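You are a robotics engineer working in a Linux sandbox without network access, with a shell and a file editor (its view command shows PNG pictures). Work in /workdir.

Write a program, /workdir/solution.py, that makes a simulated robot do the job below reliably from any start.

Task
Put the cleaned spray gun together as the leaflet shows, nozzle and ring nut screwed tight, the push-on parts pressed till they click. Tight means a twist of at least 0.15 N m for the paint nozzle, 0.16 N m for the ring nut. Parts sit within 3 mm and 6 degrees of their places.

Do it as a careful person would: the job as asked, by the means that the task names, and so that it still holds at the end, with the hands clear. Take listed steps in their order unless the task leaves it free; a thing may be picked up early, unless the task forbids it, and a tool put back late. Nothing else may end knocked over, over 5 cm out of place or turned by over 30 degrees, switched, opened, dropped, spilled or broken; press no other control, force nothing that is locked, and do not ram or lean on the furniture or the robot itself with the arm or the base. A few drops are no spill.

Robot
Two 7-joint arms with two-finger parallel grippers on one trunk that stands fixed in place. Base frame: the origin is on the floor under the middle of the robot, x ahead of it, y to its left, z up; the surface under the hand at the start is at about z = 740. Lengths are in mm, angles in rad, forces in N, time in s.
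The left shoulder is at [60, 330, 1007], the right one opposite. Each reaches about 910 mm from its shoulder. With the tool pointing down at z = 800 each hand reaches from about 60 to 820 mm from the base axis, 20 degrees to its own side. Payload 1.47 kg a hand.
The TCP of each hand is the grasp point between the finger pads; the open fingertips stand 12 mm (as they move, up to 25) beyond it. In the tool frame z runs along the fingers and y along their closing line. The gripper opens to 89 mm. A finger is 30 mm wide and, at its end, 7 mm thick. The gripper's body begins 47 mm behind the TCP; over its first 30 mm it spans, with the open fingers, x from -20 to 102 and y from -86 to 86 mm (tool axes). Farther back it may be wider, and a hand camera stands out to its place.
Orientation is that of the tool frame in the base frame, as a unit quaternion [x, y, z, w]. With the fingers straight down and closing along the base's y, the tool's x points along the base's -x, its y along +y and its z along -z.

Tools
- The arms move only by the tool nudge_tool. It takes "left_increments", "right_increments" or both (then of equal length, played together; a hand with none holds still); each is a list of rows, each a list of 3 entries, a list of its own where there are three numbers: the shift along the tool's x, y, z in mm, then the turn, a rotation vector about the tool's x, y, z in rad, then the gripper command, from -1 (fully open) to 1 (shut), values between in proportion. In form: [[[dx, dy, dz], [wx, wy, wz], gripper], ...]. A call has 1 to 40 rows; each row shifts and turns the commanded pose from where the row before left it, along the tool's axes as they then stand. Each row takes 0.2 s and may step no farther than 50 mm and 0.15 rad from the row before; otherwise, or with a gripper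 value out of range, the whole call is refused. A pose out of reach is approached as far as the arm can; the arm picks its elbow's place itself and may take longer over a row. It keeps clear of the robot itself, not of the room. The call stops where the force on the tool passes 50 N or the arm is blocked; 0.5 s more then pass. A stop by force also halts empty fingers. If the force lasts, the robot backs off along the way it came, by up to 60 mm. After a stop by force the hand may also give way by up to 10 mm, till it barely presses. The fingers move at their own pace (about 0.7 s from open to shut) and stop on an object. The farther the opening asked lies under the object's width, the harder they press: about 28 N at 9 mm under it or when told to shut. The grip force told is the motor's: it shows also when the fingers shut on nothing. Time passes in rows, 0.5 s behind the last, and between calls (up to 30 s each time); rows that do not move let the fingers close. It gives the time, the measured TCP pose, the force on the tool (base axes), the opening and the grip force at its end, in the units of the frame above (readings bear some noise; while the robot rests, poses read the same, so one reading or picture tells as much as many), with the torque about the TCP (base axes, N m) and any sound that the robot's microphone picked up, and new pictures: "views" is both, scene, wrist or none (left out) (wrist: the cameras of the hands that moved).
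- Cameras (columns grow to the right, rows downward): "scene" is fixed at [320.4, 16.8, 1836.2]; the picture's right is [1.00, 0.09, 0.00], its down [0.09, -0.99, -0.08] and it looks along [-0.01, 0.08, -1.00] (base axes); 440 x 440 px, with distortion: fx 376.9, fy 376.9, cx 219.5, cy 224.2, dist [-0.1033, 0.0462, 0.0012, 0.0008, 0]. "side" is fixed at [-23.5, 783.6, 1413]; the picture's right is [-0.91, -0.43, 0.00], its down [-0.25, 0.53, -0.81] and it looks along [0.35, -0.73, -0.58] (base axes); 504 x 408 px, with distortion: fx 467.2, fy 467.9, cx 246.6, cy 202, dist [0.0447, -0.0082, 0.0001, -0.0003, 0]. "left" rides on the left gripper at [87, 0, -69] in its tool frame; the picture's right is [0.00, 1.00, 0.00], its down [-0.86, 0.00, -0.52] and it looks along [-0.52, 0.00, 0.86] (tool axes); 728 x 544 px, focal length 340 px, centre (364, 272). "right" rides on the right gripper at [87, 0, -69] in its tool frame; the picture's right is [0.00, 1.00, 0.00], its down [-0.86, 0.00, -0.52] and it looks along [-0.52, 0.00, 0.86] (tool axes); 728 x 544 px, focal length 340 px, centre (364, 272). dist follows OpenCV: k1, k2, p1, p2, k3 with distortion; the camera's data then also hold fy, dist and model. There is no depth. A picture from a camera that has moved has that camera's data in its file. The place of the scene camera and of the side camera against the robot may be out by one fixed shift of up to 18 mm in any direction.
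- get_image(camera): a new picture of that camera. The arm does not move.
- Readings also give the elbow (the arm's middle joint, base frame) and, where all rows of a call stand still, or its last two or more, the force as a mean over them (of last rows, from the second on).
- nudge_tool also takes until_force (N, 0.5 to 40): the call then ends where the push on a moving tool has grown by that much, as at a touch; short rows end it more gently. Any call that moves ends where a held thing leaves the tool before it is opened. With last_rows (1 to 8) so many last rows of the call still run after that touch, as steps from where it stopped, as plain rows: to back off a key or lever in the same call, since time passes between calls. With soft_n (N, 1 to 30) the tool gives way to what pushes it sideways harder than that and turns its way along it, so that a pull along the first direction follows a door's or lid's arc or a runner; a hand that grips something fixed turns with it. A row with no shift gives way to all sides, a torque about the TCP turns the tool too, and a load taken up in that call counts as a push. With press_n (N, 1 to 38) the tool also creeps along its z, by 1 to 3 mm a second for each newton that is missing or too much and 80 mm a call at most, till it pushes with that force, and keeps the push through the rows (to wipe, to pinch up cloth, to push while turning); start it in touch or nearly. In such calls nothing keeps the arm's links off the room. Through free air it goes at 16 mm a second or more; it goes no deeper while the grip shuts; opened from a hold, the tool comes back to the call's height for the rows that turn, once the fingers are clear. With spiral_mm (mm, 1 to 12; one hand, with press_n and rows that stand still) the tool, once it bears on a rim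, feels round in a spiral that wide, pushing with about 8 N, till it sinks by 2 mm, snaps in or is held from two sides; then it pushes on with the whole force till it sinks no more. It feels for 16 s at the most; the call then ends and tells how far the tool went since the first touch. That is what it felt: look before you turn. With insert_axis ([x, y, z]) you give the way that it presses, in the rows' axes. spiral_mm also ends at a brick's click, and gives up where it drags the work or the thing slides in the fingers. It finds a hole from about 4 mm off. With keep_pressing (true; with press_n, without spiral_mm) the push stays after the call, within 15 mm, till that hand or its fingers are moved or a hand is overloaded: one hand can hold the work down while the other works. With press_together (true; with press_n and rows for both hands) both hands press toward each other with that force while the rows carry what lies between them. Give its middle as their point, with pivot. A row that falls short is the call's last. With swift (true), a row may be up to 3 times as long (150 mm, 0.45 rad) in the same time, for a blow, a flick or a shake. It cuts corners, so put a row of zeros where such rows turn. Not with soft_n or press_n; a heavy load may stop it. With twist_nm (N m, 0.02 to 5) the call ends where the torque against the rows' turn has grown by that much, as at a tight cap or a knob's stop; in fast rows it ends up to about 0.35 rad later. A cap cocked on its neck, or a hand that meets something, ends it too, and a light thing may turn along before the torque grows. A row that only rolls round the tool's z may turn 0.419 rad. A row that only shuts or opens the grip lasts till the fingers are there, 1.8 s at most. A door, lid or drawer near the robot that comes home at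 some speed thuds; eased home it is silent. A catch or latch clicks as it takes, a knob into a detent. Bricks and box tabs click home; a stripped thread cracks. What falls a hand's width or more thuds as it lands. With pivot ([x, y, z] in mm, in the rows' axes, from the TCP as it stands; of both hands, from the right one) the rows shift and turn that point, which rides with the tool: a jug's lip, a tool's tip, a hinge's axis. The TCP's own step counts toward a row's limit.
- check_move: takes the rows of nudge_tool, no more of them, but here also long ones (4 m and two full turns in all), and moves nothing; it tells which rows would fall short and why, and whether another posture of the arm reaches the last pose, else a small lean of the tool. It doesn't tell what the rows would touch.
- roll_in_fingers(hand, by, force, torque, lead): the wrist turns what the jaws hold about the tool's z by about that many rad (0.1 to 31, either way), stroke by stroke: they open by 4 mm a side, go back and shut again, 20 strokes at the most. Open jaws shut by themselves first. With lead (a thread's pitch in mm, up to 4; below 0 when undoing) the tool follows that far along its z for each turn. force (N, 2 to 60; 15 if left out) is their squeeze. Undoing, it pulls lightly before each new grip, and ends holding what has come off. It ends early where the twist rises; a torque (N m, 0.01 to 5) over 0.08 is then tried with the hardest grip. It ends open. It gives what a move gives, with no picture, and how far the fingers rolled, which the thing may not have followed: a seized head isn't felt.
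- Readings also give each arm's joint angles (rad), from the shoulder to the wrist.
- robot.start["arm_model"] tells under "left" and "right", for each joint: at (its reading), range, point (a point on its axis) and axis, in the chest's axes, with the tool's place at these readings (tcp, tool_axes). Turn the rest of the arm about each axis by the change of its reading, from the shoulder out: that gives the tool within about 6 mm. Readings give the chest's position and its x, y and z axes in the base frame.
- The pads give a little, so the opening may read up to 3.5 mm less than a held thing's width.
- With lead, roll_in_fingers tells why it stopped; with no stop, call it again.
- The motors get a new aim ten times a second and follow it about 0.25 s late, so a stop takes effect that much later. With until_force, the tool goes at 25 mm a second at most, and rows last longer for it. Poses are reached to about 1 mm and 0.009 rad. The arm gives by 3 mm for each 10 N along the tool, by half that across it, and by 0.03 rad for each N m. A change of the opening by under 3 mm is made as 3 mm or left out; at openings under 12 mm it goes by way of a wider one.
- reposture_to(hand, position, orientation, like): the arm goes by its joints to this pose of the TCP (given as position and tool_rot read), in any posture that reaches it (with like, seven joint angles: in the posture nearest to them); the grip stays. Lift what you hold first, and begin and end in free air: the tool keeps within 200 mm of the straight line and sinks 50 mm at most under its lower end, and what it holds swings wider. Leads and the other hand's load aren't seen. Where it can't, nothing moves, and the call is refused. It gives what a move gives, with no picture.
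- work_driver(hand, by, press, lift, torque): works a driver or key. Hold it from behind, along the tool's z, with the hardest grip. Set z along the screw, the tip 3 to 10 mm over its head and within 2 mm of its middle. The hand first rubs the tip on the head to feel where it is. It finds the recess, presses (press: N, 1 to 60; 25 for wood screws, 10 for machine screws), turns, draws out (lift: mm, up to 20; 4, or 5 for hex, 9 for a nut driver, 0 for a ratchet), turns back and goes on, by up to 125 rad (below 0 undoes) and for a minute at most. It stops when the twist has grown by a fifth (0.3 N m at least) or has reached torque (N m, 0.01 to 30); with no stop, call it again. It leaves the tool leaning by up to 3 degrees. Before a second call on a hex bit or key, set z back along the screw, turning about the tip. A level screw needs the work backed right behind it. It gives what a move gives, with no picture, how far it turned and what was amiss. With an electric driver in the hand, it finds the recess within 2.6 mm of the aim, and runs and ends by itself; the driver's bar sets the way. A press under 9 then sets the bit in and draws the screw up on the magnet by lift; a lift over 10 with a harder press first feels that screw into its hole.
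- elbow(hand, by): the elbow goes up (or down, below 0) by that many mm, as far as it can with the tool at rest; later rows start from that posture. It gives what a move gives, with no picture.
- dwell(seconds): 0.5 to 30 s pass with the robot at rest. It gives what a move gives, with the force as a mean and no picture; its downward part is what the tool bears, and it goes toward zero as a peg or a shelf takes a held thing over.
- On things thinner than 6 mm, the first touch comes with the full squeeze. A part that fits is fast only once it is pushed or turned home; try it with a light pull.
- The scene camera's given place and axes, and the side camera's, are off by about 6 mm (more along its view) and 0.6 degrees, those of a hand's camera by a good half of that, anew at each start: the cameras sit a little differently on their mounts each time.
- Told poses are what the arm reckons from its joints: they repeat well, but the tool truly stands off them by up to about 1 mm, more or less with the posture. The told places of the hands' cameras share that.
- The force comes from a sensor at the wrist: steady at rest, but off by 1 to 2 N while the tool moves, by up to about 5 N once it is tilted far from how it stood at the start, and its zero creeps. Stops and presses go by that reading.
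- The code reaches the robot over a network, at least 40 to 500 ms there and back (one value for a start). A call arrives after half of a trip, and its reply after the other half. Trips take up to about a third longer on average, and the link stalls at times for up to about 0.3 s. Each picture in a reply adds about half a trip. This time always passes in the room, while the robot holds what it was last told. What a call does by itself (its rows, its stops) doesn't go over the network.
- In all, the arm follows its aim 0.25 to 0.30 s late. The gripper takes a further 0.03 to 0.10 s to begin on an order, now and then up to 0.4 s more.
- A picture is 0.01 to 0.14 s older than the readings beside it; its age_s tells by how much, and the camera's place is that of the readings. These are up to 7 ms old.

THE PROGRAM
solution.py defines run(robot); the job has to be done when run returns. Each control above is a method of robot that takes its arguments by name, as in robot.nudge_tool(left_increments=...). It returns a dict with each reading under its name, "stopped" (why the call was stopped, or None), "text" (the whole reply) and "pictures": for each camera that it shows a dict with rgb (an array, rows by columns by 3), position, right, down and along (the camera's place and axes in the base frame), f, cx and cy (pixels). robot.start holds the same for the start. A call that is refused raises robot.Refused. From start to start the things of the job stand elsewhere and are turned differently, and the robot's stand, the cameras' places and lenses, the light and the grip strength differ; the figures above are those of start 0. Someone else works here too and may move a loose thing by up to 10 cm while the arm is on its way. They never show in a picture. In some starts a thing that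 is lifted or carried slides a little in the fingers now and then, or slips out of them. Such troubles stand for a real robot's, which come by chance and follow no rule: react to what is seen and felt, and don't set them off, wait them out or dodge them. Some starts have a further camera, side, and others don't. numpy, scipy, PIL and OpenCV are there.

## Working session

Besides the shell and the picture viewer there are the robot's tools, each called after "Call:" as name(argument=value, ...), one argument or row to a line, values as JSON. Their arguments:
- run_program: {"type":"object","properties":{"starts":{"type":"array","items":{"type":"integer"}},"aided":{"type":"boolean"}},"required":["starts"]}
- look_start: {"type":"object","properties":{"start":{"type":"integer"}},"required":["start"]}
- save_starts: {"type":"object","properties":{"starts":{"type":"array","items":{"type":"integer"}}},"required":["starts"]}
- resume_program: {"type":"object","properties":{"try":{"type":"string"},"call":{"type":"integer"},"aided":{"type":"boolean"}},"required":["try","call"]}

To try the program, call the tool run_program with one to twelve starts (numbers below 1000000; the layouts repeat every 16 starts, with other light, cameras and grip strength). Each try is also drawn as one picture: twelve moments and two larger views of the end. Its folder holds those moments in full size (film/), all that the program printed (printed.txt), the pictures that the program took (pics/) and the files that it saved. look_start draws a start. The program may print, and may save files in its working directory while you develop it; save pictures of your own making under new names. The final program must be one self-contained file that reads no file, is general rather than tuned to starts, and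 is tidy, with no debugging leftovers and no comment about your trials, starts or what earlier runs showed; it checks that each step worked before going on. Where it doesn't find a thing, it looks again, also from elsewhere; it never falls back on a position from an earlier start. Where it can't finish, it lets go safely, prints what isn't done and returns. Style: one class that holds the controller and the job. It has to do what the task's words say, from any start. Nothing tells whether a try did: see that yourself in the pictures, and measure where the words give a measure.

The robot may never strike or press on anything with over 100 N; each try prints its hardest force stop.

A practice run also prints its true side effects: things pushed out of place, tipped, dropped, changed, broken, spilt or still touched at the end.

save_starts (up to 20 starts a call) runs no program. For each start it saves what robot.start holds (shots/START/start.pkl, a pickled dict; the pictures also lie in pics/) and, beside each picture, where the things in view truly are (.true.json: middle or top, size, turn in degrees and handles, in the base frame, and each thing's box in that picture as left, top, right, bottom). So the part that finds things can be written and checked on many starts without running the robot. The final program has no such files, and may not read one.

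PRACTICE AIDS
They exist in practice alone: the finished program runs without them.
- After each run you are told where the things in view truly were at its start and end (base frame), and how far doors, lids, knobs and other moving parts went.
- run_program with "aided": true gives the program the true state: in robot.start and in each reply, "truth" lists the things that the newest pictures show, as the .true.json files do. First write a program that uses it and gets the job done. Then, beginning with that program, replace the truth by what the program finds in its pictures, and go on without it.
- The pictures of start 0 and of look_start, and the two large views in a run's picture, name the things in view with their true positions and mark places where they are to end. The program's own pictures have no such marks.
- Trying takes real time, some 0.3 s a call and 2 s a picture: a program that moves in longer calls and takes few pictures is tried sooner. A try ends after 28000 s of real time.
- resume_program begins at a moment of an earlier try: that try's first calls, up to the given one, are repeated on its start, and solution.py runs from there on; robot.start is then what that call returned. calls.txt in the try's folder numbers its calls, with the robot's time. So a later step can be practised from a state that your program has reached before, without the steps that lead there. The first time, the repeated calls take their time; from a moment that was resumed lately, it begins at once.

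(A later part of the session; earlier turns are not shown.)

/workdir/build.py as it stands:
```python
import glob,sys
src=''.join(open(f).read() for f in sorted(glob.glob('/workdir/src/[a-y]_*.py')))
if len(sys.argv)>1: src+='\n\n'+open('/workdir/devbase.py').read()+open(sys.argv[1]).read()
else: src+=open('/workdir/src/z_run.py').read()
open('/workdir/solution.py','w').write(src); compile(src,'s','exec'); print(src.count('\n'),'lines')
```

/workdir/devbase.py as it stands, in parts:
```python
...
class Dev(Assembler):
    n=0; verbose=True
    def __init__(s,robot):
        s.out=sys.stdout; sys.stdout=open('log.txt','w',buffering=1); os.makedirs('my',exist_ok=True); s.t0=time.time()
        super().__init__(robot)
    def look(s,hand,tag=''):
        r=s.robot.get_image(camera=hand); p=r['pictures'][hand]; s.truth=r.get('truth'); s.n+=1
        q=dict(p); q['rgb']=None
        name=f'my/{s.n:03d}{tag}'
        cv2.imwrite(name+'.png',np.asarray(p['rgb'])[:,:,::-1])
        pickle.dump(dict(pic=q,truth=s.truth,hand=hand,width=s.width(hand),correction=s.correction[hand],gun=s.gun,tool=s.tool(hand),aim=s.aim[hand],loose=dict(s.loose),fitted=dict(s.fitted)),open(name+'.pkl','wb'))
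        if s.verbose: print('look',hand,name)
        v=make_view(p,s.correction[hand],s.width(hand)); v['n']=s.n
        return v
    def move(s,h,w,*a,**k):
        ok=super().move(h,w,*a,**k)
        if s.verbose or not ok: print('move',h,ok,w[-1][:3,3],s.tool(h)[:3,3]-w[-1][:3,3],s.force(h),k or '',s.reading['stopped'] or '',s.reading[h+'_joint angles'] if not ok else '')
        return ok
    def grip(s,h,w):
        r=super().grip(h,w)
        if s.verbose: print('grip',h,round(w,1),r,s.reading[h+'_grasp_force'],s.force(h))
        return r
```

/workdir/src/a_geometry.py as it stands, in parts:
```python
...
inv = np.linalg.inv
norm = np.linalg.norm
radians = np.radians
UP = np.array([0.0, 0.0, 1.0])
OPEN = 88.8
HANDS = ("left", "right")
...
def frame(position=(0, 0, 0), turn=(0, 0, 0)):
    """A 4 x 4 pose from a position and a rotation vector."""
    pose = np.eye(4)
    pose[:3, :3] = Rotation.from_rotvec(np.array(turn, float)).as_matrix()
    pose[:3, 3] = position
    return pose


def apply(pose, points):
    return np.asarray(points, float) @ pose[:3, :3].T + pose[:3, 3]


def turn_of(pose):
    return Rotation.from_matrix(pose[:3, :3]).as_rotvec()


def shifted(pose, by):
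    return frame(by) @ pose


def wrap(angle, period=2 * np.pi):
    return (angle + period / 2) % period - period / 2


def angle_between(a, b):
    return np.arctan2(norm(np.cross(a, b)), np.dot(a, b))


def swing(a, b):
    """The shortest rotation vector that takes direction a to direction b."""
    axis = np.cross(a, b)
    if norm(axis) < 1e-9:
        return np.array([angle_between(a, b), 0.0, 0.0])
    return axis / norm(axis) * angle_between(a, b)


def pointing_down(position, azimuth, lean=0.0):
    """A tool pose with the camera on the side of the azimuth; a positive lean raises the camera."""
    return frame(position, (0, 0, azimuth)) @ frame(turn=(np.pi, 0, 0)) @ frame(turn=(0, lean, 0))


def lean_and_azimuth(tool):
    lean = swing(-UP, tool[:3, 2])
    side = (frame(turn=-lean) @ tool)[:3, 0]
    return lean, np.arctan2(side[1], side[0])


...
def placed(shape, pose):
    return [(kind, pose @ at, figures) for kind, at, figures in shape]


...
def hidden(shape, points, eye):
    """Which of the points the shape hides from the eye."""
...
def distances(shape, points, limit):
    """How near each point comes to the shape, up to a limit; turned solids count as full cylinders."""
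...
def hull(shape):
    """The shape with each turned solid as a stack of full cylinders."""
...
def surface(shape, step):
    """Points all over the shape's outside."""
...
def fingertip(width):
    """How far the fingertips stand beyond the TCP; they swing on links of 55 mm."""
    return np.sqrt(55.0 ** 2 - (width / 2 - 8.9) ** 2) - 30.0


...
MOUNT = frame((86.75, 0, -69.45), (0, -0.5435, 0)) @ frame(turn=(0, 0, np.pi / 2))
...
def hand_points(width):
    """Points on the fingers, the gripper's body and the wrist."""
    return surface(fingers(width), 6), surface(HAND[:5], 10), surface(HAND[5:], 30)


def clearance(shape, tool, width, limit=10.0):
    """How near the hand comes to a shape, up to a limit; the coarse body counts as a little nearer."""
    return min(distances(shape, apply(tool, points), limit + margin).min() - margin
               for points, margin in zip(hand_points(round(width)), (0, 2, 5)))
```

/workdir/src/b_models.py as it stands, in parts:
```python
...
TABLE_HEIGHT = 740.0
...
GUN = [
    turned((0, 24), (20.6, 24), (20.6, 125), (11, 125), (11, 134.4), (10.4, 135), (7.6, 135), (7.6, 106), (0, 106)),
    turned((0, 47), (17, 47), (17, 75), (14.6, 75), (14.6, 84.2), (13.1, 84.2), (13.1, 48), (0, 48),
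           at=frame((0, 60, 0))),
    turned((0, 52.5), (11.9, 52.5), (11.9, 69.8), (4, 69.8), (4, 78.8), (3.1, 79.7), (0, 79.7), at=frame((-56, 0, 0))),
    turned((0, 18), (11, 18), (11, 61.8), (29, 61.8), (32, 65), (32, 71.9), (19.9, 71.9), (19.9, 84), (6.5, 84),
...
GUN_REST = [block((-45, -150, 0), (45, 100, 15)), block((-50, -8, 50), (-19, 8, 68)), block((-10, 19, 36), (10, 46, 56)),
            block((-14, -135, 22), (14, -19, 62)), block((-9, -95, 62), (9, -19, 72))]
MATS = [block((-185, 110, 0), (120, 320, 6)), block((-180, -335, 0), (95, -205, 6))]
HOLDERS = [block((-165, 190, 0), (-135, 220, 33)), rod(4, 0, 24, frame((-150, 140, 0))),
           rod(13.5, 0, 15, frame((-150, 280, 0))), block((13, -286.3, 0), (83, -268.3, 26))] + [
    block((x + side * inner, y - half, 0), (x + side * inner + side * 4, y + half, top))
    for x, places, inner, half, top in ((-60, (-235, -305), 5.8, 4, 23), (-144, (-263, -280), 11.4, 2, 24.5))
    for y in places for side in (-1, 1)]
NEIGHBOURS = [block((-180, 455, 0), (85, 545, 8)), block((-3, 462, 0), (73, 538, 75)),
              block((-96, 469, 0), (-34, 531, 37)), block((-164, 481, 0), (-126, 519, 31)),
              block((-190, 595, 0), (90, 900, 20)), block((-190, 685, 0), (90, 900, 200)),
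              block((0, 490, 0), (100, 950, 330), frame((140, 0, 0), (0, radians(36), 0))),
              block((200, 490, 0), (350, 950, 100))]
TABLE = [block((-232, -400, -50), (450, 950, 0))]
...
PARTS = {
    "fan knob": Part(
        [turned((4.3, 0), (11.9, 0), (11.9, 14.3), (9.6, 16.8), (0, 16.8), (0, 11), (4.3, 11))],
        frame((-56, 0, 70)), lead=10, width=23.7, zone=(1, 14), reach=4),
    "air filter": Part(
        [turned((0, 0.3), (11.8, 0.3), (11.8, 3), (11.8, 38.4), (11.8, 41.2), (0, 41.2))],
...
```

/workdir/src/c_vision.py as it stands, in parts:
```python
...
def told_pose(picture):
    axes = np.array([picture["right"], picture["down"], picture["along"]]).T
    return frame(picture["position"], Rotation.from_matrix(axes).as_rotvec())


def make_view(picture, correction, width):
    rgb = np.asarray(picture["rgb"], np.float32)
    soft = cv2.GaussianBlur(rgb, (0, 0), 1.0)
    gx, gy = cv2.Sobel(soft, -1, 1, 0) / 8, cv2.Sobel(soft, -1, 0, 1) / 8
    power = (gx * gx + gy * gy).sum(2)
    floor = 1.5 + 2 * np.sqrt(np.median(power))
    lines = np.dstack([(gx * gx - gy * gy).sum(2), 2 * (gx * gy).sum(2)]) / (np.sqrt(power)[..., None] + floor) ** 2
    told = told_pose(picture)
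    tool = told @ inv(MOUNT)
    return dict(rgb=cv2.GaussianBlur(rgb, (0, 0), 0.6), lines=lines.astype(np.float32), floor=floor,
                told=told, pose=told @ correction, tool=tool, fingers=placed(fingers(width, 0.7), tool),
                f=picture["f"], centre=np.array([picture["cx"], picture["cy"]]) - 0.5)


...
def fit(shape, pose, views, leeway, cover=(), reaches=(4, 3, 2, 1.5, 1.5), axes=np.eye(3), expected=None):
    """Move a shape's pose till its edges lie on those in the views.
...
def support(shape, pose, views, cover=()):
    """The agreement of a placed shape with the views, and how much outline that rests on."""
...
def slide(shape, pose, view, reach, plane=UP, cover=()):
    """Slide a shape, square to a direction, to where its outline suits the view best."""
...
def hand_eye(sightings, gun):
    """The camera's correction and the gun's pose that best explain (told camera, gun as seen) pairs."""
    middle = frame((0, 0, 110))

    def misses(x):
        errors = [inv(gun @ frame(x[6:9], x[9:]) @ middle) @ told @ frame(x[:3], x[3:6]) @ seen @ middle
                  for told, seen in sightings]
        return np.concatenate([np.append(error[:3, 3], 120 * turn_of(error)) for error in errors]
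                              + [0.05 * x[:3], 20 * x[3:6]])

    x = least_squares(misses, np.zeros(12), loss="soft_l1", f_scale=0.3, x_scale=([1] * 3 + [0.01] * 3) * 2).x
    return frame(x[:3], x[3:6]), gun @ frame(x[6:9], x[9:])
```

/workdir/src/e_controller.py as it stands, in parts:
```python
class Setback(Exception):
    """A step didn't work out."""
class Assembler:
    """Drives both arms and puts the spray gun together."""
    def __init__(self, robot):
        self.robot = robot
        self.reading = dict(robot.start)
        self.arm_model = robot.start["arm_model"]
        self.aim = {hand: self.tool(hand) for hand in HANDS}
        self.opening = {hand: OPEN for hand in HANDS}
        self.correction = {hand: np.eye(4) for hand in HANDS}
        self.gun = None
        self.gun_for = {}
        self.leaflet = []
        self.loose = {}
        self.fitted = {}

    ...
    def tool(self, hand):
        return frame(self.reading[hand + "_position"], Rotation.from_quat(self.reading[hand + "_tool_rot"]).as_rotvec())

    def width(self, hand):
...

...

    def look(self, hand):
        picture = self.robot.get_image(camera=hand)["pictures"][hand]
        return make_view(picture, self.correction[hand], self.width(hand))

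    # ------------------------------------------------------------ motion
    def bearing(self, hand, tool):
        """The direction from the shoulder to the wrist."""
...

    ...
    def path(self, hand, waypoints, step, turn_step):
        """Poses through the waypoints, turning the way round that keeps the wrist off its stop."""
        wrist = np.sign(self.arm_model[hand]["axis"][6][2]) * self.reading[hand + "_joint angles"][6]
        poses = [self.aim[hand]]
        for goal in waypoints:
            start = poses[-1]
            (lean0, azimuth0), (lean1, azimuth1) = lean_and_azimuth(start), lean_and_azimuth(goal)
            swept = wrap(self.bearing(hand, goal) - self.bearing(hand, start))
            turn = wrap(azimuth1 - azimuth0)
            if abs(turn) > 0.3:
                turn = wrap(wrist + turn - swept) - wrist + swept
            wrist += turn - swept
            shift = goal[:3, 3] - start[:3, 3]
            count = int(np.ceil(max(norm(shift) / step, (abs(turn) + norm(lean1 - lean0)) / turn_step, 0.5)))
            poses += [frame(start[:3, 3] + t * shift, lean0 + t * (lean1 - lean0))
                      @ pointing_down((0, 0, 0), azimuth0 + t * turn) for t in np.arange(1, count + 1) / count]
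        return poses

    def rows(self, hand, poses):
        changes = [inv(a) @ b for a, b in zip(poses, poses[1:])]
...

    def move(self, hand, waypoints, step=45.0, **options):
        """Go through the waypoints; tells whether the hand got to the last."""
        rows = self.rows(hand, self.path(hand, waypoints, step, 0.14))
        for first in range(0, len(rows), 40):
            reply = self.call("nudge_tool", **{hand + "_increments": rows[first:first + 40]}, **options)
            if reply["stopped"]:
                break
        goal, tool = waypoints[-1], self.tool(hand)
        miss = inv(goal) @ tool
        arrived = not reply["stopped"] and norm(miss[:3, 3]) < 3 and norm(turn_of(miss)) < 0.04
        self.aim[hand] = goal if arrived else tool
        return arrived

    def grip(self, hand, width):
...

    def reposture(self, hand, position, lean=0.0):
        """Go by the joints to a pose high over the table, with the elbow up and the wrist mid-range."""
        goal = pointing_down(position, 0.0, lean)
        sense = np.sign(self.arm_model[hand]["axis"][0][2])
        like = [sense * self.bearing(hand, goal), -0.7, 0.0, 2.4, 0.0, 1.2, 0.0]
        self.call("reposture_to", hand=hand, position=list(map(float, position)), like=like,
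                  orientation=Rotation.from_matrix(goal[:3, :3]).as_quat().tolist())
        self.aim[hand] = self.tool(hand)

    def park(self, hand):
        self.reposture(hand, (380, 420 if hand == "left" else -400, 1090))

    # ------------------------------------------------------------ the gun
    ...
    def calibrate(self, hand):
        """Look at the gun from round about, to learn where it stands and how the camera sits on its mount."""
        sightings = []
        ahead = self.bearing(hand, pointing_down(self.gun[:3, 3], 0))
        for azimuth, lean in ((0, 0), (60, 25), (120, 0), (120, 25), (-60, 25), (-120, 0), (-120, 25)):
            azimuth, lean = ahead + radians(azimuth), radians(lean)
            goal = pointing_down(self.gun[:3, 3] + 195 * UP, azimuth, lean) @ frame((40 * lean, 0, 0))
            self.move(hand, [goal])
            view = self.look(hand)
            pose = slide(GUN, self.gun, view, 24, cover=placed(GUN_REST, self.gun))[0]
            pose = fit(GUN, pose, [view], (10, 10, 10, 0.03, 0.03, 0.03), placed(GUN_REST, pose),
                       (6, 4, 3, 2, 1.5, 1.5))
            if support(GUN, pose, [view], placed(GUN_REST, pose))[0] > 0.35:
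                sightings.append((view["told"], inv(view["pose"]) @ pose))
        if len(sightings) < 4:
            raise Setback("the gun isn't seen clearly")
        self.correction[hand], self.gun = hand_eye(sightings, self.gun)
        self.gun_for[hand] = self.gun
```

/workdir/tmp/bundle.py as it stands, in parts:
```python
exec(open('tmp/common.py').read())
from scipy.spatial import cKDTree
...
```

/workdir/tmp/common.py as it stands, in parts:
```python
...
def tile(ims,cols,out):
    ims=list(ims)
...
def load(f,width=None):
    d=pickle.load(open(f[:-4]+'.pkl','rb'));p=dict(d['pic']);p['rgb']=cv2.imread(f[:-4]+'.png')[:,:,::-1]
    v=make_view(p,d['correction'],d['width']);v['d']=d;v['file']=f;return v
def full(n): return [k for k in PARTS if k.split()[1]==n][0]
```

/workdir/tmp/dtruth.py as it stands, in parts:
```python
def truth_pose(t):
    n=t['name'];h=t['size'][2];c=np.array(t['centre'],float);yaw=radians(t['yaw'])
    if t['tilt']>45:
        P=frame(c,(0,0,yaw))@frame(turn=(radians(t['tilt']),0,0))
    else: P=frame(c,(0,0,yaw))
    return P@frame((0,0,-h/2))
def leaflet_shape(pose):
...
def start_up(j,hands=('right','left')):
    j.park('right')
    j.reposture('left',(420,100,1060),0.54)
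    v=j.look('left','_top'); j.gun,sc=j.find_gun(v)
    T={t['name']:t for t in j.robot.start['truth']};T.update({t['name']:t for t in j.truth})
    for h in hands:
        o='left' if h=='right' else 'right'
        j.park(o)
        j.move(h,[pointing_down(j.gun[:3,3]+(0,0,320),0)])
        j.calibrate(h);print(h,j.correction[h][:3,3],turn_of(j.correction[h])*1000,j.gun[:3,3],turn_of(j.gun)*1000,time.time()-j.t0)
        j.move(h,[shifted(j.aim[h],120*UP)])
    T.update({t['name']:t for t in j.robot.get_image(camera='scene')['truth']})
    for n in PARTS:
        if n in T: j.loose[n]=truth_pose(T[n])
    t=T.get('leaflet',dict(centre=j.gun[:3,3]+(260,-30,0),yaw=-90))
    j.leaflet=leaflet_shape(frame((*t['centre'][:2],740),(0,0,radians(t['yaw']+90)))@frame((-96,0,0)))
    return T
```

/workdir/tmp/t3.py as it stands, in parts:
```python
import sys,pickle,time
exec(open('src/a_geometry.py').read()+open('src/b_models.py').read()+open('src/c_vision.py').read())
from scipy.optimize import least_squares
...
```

```bash
cd /workdir; python3 - <<'E'
s=open('src/a_geometry.py').read()
s=s.replace('''def wrap(''','''def backed(tool, by):
    return tool @ frame((0, 0, -by))


def raised(pose, height):
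    return shifted(pose, max(height - pose[2, 3], 0) * UP)


def wrap(''',1)
s=s.replace('''def pointing_down(''','''def onto(pose, goal):
    """The smallest motion that puts a pose's origin and z axis on those of the goal."""
    return frame(goal[:3, 3], swing(pose[:3, 2], goal[:3, 2])) @ frame(-pose[:3, 3])


def pointing_down(''',1)
s+='''

def fingertip_edges(width):
    """Points along the edges of the finger ends, dense enough for the smallest posts."""
    tip = fingertip(width)
    rim = [(x, tip) for x in np.linspace(-15, 15, 16)] + [(x, tip - z) for x in (-15, 15) for z in range(2, 16, 2)]
    return np.array([(x, side * (width / 2 + y), z) for x, z in rim for y in (0, 4, 8) for side in (-1, 1)])
'''
open('src/a_geometry.py','w').write(s)
s=open('src/c_vision.py').read()
s=s.replace("def make_view(picture, correction, width):","def make_view(picture, offset, correction, width):").replace("    told = told_pose(picture)\n","    told = shifted(told_pose(picture), offset)\n")
s=s.replace("    return frame(x[:3], x[3:6]), gun @ frame(x[6:9], x[9:])","""    found = gun @ frame(x[6:9], x[9:]) @ middle
    return frame(x[:3], x[3:6]), frame(found[:3, 3], turn_of(found) * UP) @ inv(middle)""")
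open('src/c_vision.py','w').write(s)
s=open('src/e_controller.py').read()
s=s.replace('''        self.aim = {hand: self.tool(hand) for hand in HANDS}
''','''        self.bias = {hand: np.zeros(3) for hand in HANDS}
        self.aim = {hand: self.tool(hand) for hand in HANDS}
''').replace('''        self.gun = None
        self.gun_for = {}
''','''        self.offset = {hand: np.zeros(3) for hand in HANDS}
        self.parked = set()
        self.held = None
        self.gun = None
''')
s=s.replace('''        return frame(self.reading[hand + "_position"], Rotation.from_quat(self.reading[hand + "_tool_rot"]).as_rotvec())
''','''        turn = Rotation.from_quat(self.reading[hand + "_tool_rot"]).as_rotvec()
        return frame(self.reading[hand + "_position"] + self.bias[hand], turn)
''')
s=s.replace('''        picture = self.robot.get_image(camera=hand)["pictures"][hand]
        return make_view(picture, self.correction[hand], self.width(hand))
''','''        """A view from the hand's camera, whose pose also gives the best reading of the tool's."""
        picture = self.call("get_image", camera=hand)["pictures"][hand]
        view = make_view(picture, self.offset[hand], self.correction[hand], self.width(hand))
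        self.aim[hand] = view["tool"]
        self.bias[hand] = view["tool"][:3, 3] - self.reading[hand + "_position"]
        return view
''')
s=s.replace('''        rows = self.rows(hand, self.path(hand, waypoints, step, 0.14))
''','''        self.parked.discard(hand)
        rows = self.rows(hand, self.path(hand, waypoints, step, 0.14))
''')
s=s.replace('''for t in np.arange(1, count + 1) / count]
''','''for t in np.arange(1, count + 1) / count]
            if count > 2 and goal is not waypoints[-1]:
                poses.append(goal)
''')
s=s.replace('''        self.reposture(hand, (380, 420 if hand == "left" else -400, 1090))
''','''        if hand not in self.parked:
            self.move(hand, [raised(self.aim[hand], 1070)])
            self.reposture(hand, (380, 420 if hand == "left" else -400, 1090))
            self.parked.add(hand)
''')
s=s.replace('''        self.aim[hand] = self.tool(hand)

    def park''','''        self.aim[hand] = self.tool(hand)
        self.parked.discard(hand)

    def park''')
s=s.replace('''        self.correction[hand], self.gun = hand_eye(sightings, self.gun)
        self.gun_for[hand] = self.gun
''','''        self.correction[hand], gun = hand_eye(sightings, self.gun)
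        return gun
''')
open('src/e_controller.py','w').write(s)
s=open('devbase.py').read()
a=s.index("    def look(");b=s.index("    def move(")
s=s[:a]+'''    def look(s,hand,tag=''):
        v=super().look(hand); p=s.reading['pictures'][hand]; s.truth=s.reading.get('truth'); s.n+=1
        q=dict(p); q['rgb']=None
        tag=tag or '_'+sys._getframe(1).f_code.co_name+'_'+getattr(s,'now','')
        name=f'my/{s.n:03d}{tag}'
        cv2.imwrite(name+'.png',np.asarray(p['rgb'])[:,:,::-1])
        pickle.dump(dict(pic=q,truth=s.truth,hand=hand,width=s.width(hand),offset=s.offset[hand],correction=s.correction[hand],gun=s.gun,tool=s.tool(hand),loose=dict(s.loose),fitted=dict(s.fitted),held=s.held,leaflet=s.leaflet),open(name+'.pkl','wb'))
        if s.verbose: print('look',hand,name)
        v['n']=s.n
        return v
    def call(s,name,**k):
        r=super().call(name,**k); s.calls+=1
        if name not in('get_image',):
            import re
            extra=[l for l in r['text'].split('\\n') if not re.match(r'(time|left|right|chest)[ _:]',l) and l.strip()]
            if extra: print('   >>',name,' | '.join(extra)[:400])
        return r
    def reachable(s,h,w):
        s.calls+=1; ok=super().reachable(h,w)
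        if not ok: print('unreachable',h,[(p[:3,3].round().tolist(),np.degrees(lean_and_azimuth(p)[1]).round()) for p in w[-3:]])
        return ok
    def checkpoint(s,name):
        s.call('dwell',seconds=0.5)
        pickle.dump({k:v for k,v in s.__dict__.items() if k not in('robot','out','reading')},open(f'my/ck_{name}.ck','wb'));print('CHECKPOINT',name,s.calls,s.reading['time'])
    def restore(s,f):
        s.__dict__.update(pickle.load(open(f,'rb')));s.t0=time.time()
    def true(s,name,show=True):
        t=[t for t in s.truth or [] if t['name']==name]
        if t and show: print('TRUTH',name,np.array(t[0]['centre'])-s.gun[:3,3],'foot/top',np.array(t[0]['foot_top_z'])-740,'tilt',t[0]['tilt'],'yaw',t[0]['yaw'])
        return t[0] if t else None
'''+s[b:]
s=s.replace("n=0; verbose=True","n=0; calls=0; verbose=True")
s=s.replace("        super().__init__(robot)","        robot.start.setdefault('arm_model',None)\n        super().__init__(robot)")
open('devbase.py','w').write(s)
s=open('tmp/common.py').read()
s=s.replace("make_view(p,d['correction'],d['width'])","make_view(p,d.get('offset',np.zeros(3)),d['correction'],d['width'])")
open('tmp/common.py','w').write(s)
E
cat > src/d_grasps.py <<'E'


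# ---------------------------------------------------------------- ways to hold a part

@lru_cache(None)
def holds(name, slant):
    """Poses of a part in the tool frame, its axis slanted towards the camera, firmest first.

    Gives the poses, their firmness (1 is full) and the finger's lowest point in the part's frame.
    """
    part = PARTS[name]
    sin, cos = np.sin(radians(slant)), np.cos(radians(slant))
    middle = np.mean(part.zone)
    along = np.linspace(*part.zone, 25) - middle
    length = part.zone[1] - part.zone[0]
    across, depth = [grid.reshape(-1, 1) for grid in np.meshgrid(np.arange(-14.0, 15), np.arange(-12, 16.1, 0.5))]
    inside = np.clip(np.minimum(15 - abs(across + along * sin), depth + along * cos - 0.5), 0, 4) / 4
    firmness = np.minimum(inside.mean(1) * length / min(length, 12), 1)
    offside = abs(((across + along * sin) * inside).sum(1)) / np.maximum(inside.sum(1), 1e-9)
    merit = firmness + 0.05 * inside.mean(1) - 0.002 * offside - 0.0005 * depth[:, 0]
    lowest = middle - 15 * abs(sin) - across[:, 0] * sin - depth[:, 0] * cos + 60 * min(cos, 0)
    order = [i for i in np.argsort(-merit) if firmness[i] > 0.3]
    poses = np.tile(frame(turn=(0, -radians(slant), 0)) @ frame((0, 0, middle), (np.pi, 0, 0)), (len(order), 1, 1))
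    poses[:, 0, 3] += across[order, 0]
    poses[:, 2, 3] += fingertip(part.width) - depth[order, 0]
    return poses, firmness[order], lowest[order]


def spun(pose, step=15):
    """The pose turned about its own axis in steps, beginning with its y level."""
    level = np.cross(UP, pose[:3, 2])
    first = np.arctan2(-level @ pose[:3, 0], level @ pose[:3, 1]) if norm(level) > 0.05 else 0.0
    return [pose @ frame(turn=(0, 0, first + spin)) for spin in radians(np.arange(0, 360, step))]


def lean_of(tool):
    return np.degrees(angle_between(tool[:3, 2], -UP))


def crowding(room):
    """The cost of passing this near to things."""
    return max(8 - room, 0) ** 2 / 6 if room > 1.5 else np.inf


def cheapest(options, true_cost):
    """Yield (cost, option) in order of true cost, which is worked out late and is never under the guessed one."""
    queue = [(guess, index, False, option) for index, (guess, option) in enumerate(options)]
    heapq.heapify(queue)
    while queue:
        cost, index, known, option = heapq.heappop(queue)
        if known:
            yield cost, option
            continue
        extra, option = true_cost(option)
        if extra < np.inf:
            heapq.heappush(queue, (cost + extra, index, True, option))
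E
cat > src/f_planning.py <<'E'

    # ------------------------------------------------------------ planning

    def floor(self):
        return placed(TABLE + MATS + HOLDERS, self.gun)

    def obstacles(self, without=None):
        shape = placed(hull(GUN) + GUN_REST + NEIGHBOURS, self.gun) + self.leaflet
        for name, pose in {**self.loose, **self.fitted}.items():
            if name != without:
                shape += placed(hull(PARTS[name].shape), pose)
        return shape

    def awkwardness(self, hand, tool):
        """A cost for a leaning tool, a wrist near its stop and a reach across to the other side."""
        twist = np.degrees(abs(wrap(lean_and_azimuth(tool)[1] - self.bearing(hand, tool))))
        across = tool[1, 3] * (-1 if hand == "left" else 1)
        return lean_of(tool) / 8 + twist / 300 + (max(twist - 110, 0) / 25) ** 2 + max(across + 50, 0) / 150

    def seatings(self, hand, name, held):
        """Yield (cost, tool pose) for letting go of a held part on the gun, cheapest first."""
        part = PARTS[name]
        seat = self.gun @ part.seat @ frame((0, 0, part.short))
        poses = [seat, seat @ frame(turn=(0, 0, np.pi))] if name == "air cap" else spun(seat)
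        tools = [pose @ inv(held) for pose in poses]
        shape = self.obstacles(name) + self.floor()

        def cost(tool):
            return crowding(min(clearance(shape, shifted(tool, back * seat[:3, 2]), part.width + 8)
                                for back in (5, part.lead + 15))), tool

        return cheapest([(self.awkwardness(hand, tool), tool) for tool in tools if lean_of(tool) < 100], cost)

    def deepest_hold(self, name, pose, slant, direct):
        """The firmest hold at this slant that keeps the fingers off the floor: tool pose and firmness."""
        part = PARTS[name]
        poses, firmness, lowest = holds(name, slant)
        tips = np.vstack([fingertip_edges(part.width), fingertip_edges(part.width + 10)])
        floor = self.floor()
        allowed = np.flatnonzero(lowest >= part.reach) if direct else np.arange(len(poses))
        for first in range(0, len(allowed), 60):
            tools = pose @ inv(poses[allowed[first:first + 60]])
            points = tips @ tools[0, :3, :3].T + tools[:, None, :3, 3]
            free = distances(floor, points.reshape(-1, 3), 2).reshape(len(tools), -1).min(1) > 1.2
            if free.any():
                return tools[free.argmax()], firmness[allowed[first + free.argmax()]]
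        return None, 0.0

    def grasps(self, name, hands, goals, direct=True):
        """Yield (hand, grasp, goal) tool poses for a loose part, best first; goals rates where a hold can take it."""
        part, pose = PARTS[name], self.loose[name]
        shape, floor = self.obstacles(name), self.floor()
        middle = apply(pose, [(0, 0, np.mean(part.zone))])
        options = []
        for slant in range(-90, 91, 15) if direct else range(-180, 180, 15):
            for turned_pose in spun(pose):
                tool = turned_pose @ inv(holds(name, slant)[0][0])
                if lean_of(tool) < 50:
                    options += [(self.awkwardness(hand, tool), (hand, slant, turned_pose)) for hand in hands]

        def cost(option):
            hand, slant, turned_pose = option
            tool, firmness = self.deepest_hold(name, turned_pose, slant, direct)
            if tool is None or clearance(floor, backed(tool, 4), part.width + 10) < 1.5:
                return np.inf, None
            hover = backed(tool, HOVER)
            way = [backed(tool, by) for by in (0, 20, 40)] + [shifted(hover, up * UP) for up in (0, 40, 80, 140)]
            extra = crowding(min(clearance(shape, step, part.width + 10) for step in way)) + 8 * (1 - firmness)
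            extra += 3 * hidden(shape, middle, (hover @ MOUNT)[:3, 3])[0]
            onward, goal = next(goals(hand, name, inv(tool) @ pose), (np.inf, None)) if extra < np.inf else (0, None)
            return extra + onward, (hand, tool, goal)

        return (option for _, option in cheapest(options, cost))

    def route(self, hand, goal, start=None):
        """Waypoints to a goal, by the lowest height at which the hand and its load clear everything."""
        start = self.aim[hand] if start is None else start
        name, held = self.held or (None, None)
        shape = self.obstacles(name) + self.floor()
        load = apply(held, surface(PARTS[name].shape, 6)) if name else np.zeros((1, 3))

        def room(tool):
            return min(clearance(shape, tool, self.opening[hand], 15), distances(shape, apply(tool, load), 15).min())

        needed = min(room(start), room(goal)) - 1
        for height in TABLE_HEIGHT + np.arange(135, 340, 25):
            waypoints = [raised(start, height), raised(goal, height), goal]
            if all(room(tool) >= needed for tool in self.path(hand, waypoints, 25, 0.2)):
                break
        return waypoints

    def travel(self, hand, goal):
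        self.park(HANDS[hand == "left"])
        if not self.move(hand, self.route(hand, goal)):
            raise Setback("the arm didn't get there")
E
cat > src/g_handling.py <<'E'

    # ------------------------------------------------------------ handling

    def cover(self, without=None):
        """What may hide a part from the camera."""
        shape = placed(GUN + GUN_REST + HOLDERS, self.gun)
        for name, pose in {**self.loose, **self.fitted}.items():
            if name != without:
                shape += placed(PARTS[name].shape, pose)
        return shape

    def refit(self, name, pose, views, reach=14):
        shape, cover = PARTS[name].shape, self.cover(name)
        pose = slide(shape, pose, views[-1], reach, cover=cover)[0]
        pose = fit(shape, pose, views, (5, 5, 1.5, 0.1, 0.1, 0.2), cover, (6, 4, 3, 2, 1.5))
        return pose, support(shape, pose, views[-1:], cover)[0]

    def plan_pick(self, name):
        for attempt, (hand, tool, goal) in enumerate(self.grasps(name, HANDS, self.seatings)):
            self.park(HANDS[hand == "left"])
            hover = backed(tool, HOVER)
            way = [raised(hover, 960), hover, tool, hover, raised(hover, 960), raised(goal, 980), goal]
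            if self.reachable(hand, way):
                return hand, tool
            if attempt > 30:
                break
        raise Setback("no way to take it")

    def pick(self, name):
        part = PARTS[name]
        hand, tool = self.plan_pick(name)
        held = inv(tool) @ self.loose[name]
        print('plan', hand, tool[:3, 3], 'lean', lean_of(tool), 'az', np.degrees(lean_and_azimuth(tool)[1]), held[:3, 3], held[:3, 2])
        self.opening[hand] = part.width + 10
        self.travel(hand, backed(tool, HOVER))
        views = [self.look(hand)]
        pose, score = self.refit(name, self.loose[name], views)
        print('refit', pose[:3, 3] - self.loose[name][:3, 3], pose[:3, 2], round(score, 2))
        tool = onto(self.loose[name], pose) @ tool
        self.move(hand, [backed(tool, 25)])
        views.append(self.look(hand))
        self.loose[name], score = self.refit(name, pose, views, 4)
        print('refit', self.loose[name][:3, 3] - pose[:3, 3], self.loose[name][:3, 2], round(score, 2))
        tool = onto(pose, self.loose[name]) @ tool
        self.move(hand, [backed(tool, 20), tool], until_force=3)
        held = inv(self.tool(hand)) @ self.loose[name]
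        self.grip(hand, part.width - 3)
        self.grip(hand, 0)
        self.held = name, held
        del self.loose[name]
        self.move(hand, [backed(self.aim[hand], HOVER)], step=20)
        self.held_in(self.look(hand))
        return hand

    def held_in(self, view):
        """Where a view shows the held part."""
        name, held = self.held
        shape, axes = PARTS[name].shape, view["tool"][:3, :3]
        expected = view["tool"] @ held
        pose = slide(shape, expected, view, 10, axes[:, 0])[0]
        pose = fit(shape, pose, [view], (2, 0.5, 3, 0.01, 0.1, 0.1 if name == "air cap" else 0.01), axes=axes,
                   reaches=(5, 4, 3, 2, 1.5, 1.5), expected=expected)
        self.held = name, inv(view["tool"]) @ pose
        print('held', held[:3, 3], held[:3, 2] * 57.3, '->', self.held[1][:3, 3], self.held[1][:3, 2] * 57.3,
              round(support(shape, pose, [view])[0], 2))
        return pose

    def gun_in(self, view, load=()):
        cover = placed(GUN_REST, self.gun) + list(load)
        for name, pose in self.fitted.items():
            cover += placed(PARTS[name].shape, pose)
        return fit(GUN, self.gun, [view], (1, 1, 0.5, 0.002, 0.002, 0.002), cover, (4, 3, 2, 1.5))

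    def line_up(self, hand, height):
        """Bring the held part onto its seat's axis, this far from the seat; gives the seat's pose."""
        name = self.held[0]
        for _ in range(4):
            view = self.look(hand)
            pose = self.held_in(view)
            gun = self.gun_in(view, placed(PARTS[name].shape, pose))
            seat = gun @ PARTS[name].seat
            goal = seat @ frame((0, 0, height))
            miss = (inv(goal) @ pose)[:3, 3]
            print('line', miss, 'gun', gun[:3, 3] - self.gun[:3, 3])
            self.move(hand, [onto(pose, goal) @ self.aim[hand]])
            if norm(miss) < 1.0:
                break
        return seat

    def bring(self, hand):
        name, held = self.held
        part = PARTS[name]
        axis = (self.gun @ part.seat)[:3, 2]
        for _, tool in self.seatings(hand, name, held):
            goal = shifted(tool, (part.lead + 12 - part.short) * axis)
            if self.reachable(hand, self.route(hand, goal) + [tool]):
                print('seating', tool[:3, 3], 'lean', lean_of(tool), 'az', np.degrees(lean_and_azimuth(tool)[1]))
                self.travel(hand, goal)
                return self.line_up(hand, part.lead + 5)
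        raise Setback("no way to its place")
E
sed -i 's/^OPEN = 88.8/OPEN = 88.8\nHOVER = 60.0/' src/a_geometry.py
python3 - <<'E'
s=open('/workdir/tmp/dtruth.py').read()
s=s.replace("""        j.calibrate(h);print(h,j.correction[h][:3,3],turn_of(j.correction[h])*1000,j.gun[:3,3],turn_of(j.gun)*1000,time.time()-j.t0)
""","""        g=j.calibrate(h);print(h,j.correction[h][:3,3],turn_of(j.correction[h])*1000,g[:3,3],turn_of(g)*1000,time.time()-j.t0)
        if h==hands[0]: j.gun=g
        else: j.offset[h]=j.gun[:3,3]-g[:3,3]
""").replace("    return P@frame((0,0,-h/2))","    if n in('tube strainer','cup gasket'): P=P@frame(turn=(np.pi,0,0))\n    return P@frame((0,0,-h/2))")
s+='''
def height(j,h,seat): return (inv(seat)@j.tool(h)@j.held[1])[:3,3]
def advance(j,h,seat,to,step=3,**k):
    d=height(j,h,seat)[2]-to
    ok=j.move(h,[shifted(j.aim[h],-d*seat[:3,2])],step=step,**k);print('  at',height(j,h,seat),j.width(h));return ok
def let_go(j,h,seat,back=40):
    n=j.held[0];j.grip(h,PARTS[n].width+10);j.held=None;j.fitted[n]=seat
    j.move(h,[backed(j.aim[h],back)],step=15);j.look(h,'_after_'+j.now);j.true(n)
'''
open('/workdir/tmp/dtruth.py','w').write(s)
E
cat tmp/dtruth.py > tmp/d4.py; cat >> tmp/d4.py <<'E'
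def run(robot):
    j=Dev(robot)
    try:
        j.verbose=False;T=start_up(j);j.verbose=True
        j.checkpoint('start')
        for n in list(PARTS)[:6]:
            j.now=n.split()[1];print('=====',n,time.time()-j.t0);p=PARTS[n]
            h=j.pick(n);seat=j.bring(h)
            j.checkpoint(j.now)
            advance(j,h,seat,p.short-(3 if not p.short else 0),until_force=3)
            if not p.short and 'stem' not in n:
                advance(j,h,seat,-4,step=1,until_force=10)
                advance(j,h,seat,-7,step=1,until_force=12)
            let_go(j,h,seat)
        j.checkpoint('end')
        print(time.time()-j.t0)
    except Exception: traceback.print_exc(file=sys.stdout)
E
python3 build.py tmp/d4.py
```

```text
1040 lines
```

Call:
run_program(
  starts=[3],
  aided=true,
)

```text
start 3: the program ran to its end; ended at 81 s after 42 calls; force stops 0; side effects: none; picture: runs/010_start3/film.png
truly, at the start (base frame, mm): valve spring middle [473.0, 211.0, 764.0], turned 81.0 degrees; valve stem middle [476.0, 99.0, 772.0], turned 140.0 degrees; nozzle seal middle [325.0, 240.0, 757.0], turned -90.0 degrees; air baffle middle [362.0, 13.0, 746.0], turned -118.0 degrees; air cap middle [646.0, 278.0, 761.0], turned 146.0 degrees; air filter middle [561.0, 201.0, 767.0], turned 96.0 degrees; paint nozzle middle [514.0, 323.0, 754.0], turned 43.0 degrees; ring nut middle [420.0, 153.0, 760.0], turned -85.0 degrees; filter cover middle [331.0, 357.0, 750.0], turned 12.0 degrees; fan knob middle [534.0, -13.0, 748.0], turned 62.0 degrees; cup gasket middle [523.0, -317.0, 775.0], turned -180.0 degrees; suction tube middle [414.0, -310.0, 763.0], turned 0.0 degrees; tube strainer middle [331.0, -314.0, 764.0], turned 180.0 degrees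; flow cup middle [510.0, 460.0, 781.0], turned -90.0 degrees; paint sieve middle [410.0, 460.0, 762.0], turned -90.0 degrees; bubble level middle [330.0, 460.0, 759.0], turned -90.0 degrees
truly, at the end (base frame, mm): valve spring middle [473.0, 211.0, 764.0], turned 81.0 degrees; valve stem middle [476.0, 99.0, 772.0], turned 140.0 degrees; nozzle seal middle [325.0, 240.0, 757.0], turned -90.0 degrees; air baffle middle [362.0, 13.0, 746.0], turned -118.0 degrees; air cap middle [646.0, 278.0, 761.0], turned 146.0 degrees; air filter middle [561.0, 201.0, 767.0], turned 96.0 degrees; paint nozzle middle [514.0, 323.0, 754.0], turned 43.0 degrees; ring nut middle [420.0, 153.0, 760.0], turned -85.0 degrees; filter cover middle [331.0, 357.0, 750.0], turned 12.0 degrees; fan knob middle [534.0, -13.0, 748.0], turned 62.0 degrees; cup gasket middle [523.0, -317.0, 775.0], turned -180.0 degrees; suction tube middle [414.0, -310.0, 763.0], turned 0.0 degrees; tube strainer middle [331.0, -314.0, 764.0], turned 180.0 degrees; leaflet middle [747.0, -39.0, 873.0], turned -84.0 degrees
```

```bash
cd /workdir; cat runs/010_start3/log.txt | tr -s ' ' | grep -v '^look' | cut -c1-260
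```

```text
right [ 1.15 -2.13 2.05] [-3.79 -2.14 0.81] [475.67 -39.97 740.79] [0. 0. 1.37] 19.46353578567505
move left False [475.67 -39.97 935.79] [-0.2 0.65 3.09] [-0.2 -0.1 0. ] [0.124, 0.387, 0.703, 1.724, -0.276, 1.126, 0.182]
left [-0.66 1.45 3.59] [ 1.49 -3.53 -3.82] [473.36 -39.97 740.84] [ 0. 0. -1.24] 33.26116442680359
CHECKPOINT start 41 81.1
===== fan knob 34.258994340896606
Traceback (most recent call last):
 File "solution.py", line 1031, in run
 h=j.pick(n);seat=j.bring(h)
 File "solution.py", line 870, in pick
 hand, tool = self.plan_pick(name)
 ~~~~~~~~~~~~~~^^^^^^
 File "solution.py", line 866, in plan_pick
 raise Setback("no way to take it")
<run_path>.Setback: no way to take it
```

```bash
cd /workdir; python3 - <<'E'
s=open('src/f_planning.py').read()
s=s.replace("placed(TABLE + MATS + HOLDERS, self.gun)","placed(TABLE + MATS + HOLDERS + GUN_REST[:1], self.gun)").replace("placed(hull(GUN) + GUN_REST + NEIGHBOURS, self.gun)","placed(hull(GUN[:4]) + GUN_REST[1:] + NEIGHBOURS, self.gun)")
open('src/f_planning.py','w').write(s)
s=open('src/e_controller.py').read()
s=s.replace("norm(miss[:3, 3]) < 3 and","norm(miss[:3, 3]) < 6 and")
open('src/e_controller.py','w').write(s)
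E
cat > tmp/offline.py <<'E'
import sys,pickle,time,glob
exec(compile(''.join(open(f).read() for f in sorted(glob.glob('/workdir/src/[a-y]_*.py')))+open('/workdir/tmp/dtruth.py').read(),'src','exec'))
np.set_printoptions(suppress=True,precision=1,linewidth=170)
class Fake:
    start=pickle.load(open('/workdir/shots/0/start.pkl','rb'))
L=pickle.load(open('/workdir/tmp/layouts.pkl','rb'))
def setup(s):
    g,T=L[s];j=Assembler(Fake());j.gun=frame((*g,740))
    for n in PARTS:
        if n in T: j.loose[n]=truth_pose(T[n])
    t=T.get('leaflet',dict(centre=j.gun[:3,3]+(260,-30,0),yaw=-90))
    j.leaflet=leaflet_shape(frame((*t['centre'][:2],740),(0,0,radians(t['yaw']+90)))@frame((-96,0,0)))
    return j
E
cat > tmp/t9.py <<'E'
exec(open('tmp/offline.py').read())
for s in map(int,sys.argv[1:]):
    j=setup(s);out=[]
    for n in PARTS:
        if n not in j.loose: continue
        t=time.time();r=next(j.grasps(n,HANDS,j.seatings),None)
        if r is None: print(s,n,'NONE',j.loose[n][:3,3]-j.gun[:3,3],round(time.time()-t,1))
        else:
            h,tool,goal=r;held=inv(tool)@j.loose[n];c=clearance(j.obstacles(n),tool,PARTS[n].width+10)
            if s==3 or lean_of(tool)>1 and 'strainer' not in n or c<6: print(s,n,h,(j.loose[n][:3,3]-j.gun[:3,3]).round(),'lean %.0f az %.0f -> lean %.0f az %.0f clear %.1f'%(lean_of(tool),np.degrees(lean_and_azimuth(tool)[1]),lean_of(goal),np.degrees(lean_and_azimuth(goal)[1]),c),held[:3,3],round(time.time()-t,1))
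        del j.loose[n];j.fitted[n]=j.gun@PARTS[n].seat
E
python3 tmp/t9.py 3 0 1 2 4 5 6 7 8 9 10 11 12 13 14 15
```

```text
Still running in the background as job /tmp/bash_jobs.1000/6b12fff30866 (pid 2177).
```

```bash
cat /tmp/bash_jobs.1000/6b12fff30866/stdout | head -40; kill -- -$(cat /tmp/bash_jobs.1000/6b12fff30866/pid); cd /workdir; cat > tmp/t10.py <<'E'
exec(open('tmp/offline.py').read())
import cProfile,pstats
j=setup(3);n='air filter'
cProfile.run("r=next(j.grasps(n,HANDS,j.seatings),None)",'/tmp/prof');pstats.Stats('/tmp/prof').sort_stats('cumtime').print_stats(14)
print([len(p) for p in hand_points(30)],len(j.obstacles()))
E
timeout 300 python3 tmp/t10.py | cut -c1-150 | tail -24
```

```text
         3671797 function calls (3671033 primitive calls) in 5.082 seconds

   Ordered by: cumulative time
   List reduced from 178 to 14 due to restriction <14>

   ncalls  tottime  percall  cumtime  percall filename:lineno(function)
        1    0.000    0.000    5.082    5.082 {built-in method builtins.exec}
        1    0.000    0.000    5.082    5.082 <string>:1(<module>)
     27/1    0.000    0.000    4.922    4.922 {built-in method builtins.next}
        2    0.000    0.000    4.922    2.461 src:817(<genexpr>)
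     54/2    0.002    0.000    4.922    2.461 src:572(cheapest)
       26    0.004    0.000    4.921    0.189 src:805(cost)
     2162    1.374    0.001    4.345    0.002 src:184(distances)
 1016/330    0.004    0.000    4.324    0.013 {built-in method builtins.min}
      712    0.003    0.000    4.296    0.006 src:257(clearance)
     2848    0.008    0.000    4.282    0.002 src:259(<genexpr>)
      252    0.001    0.000    3.371    0.013 src:772(cost)
      756    0.004    0.000    3.368    0.004 src:773(<genexpr>)
   145250    0.242    0.000    1.052    0.000 src:177(bounds)
      208    0.000    0.000    0.913    0.004 src:812(<genexpr>)


[1400, 1052, 390] 61
```

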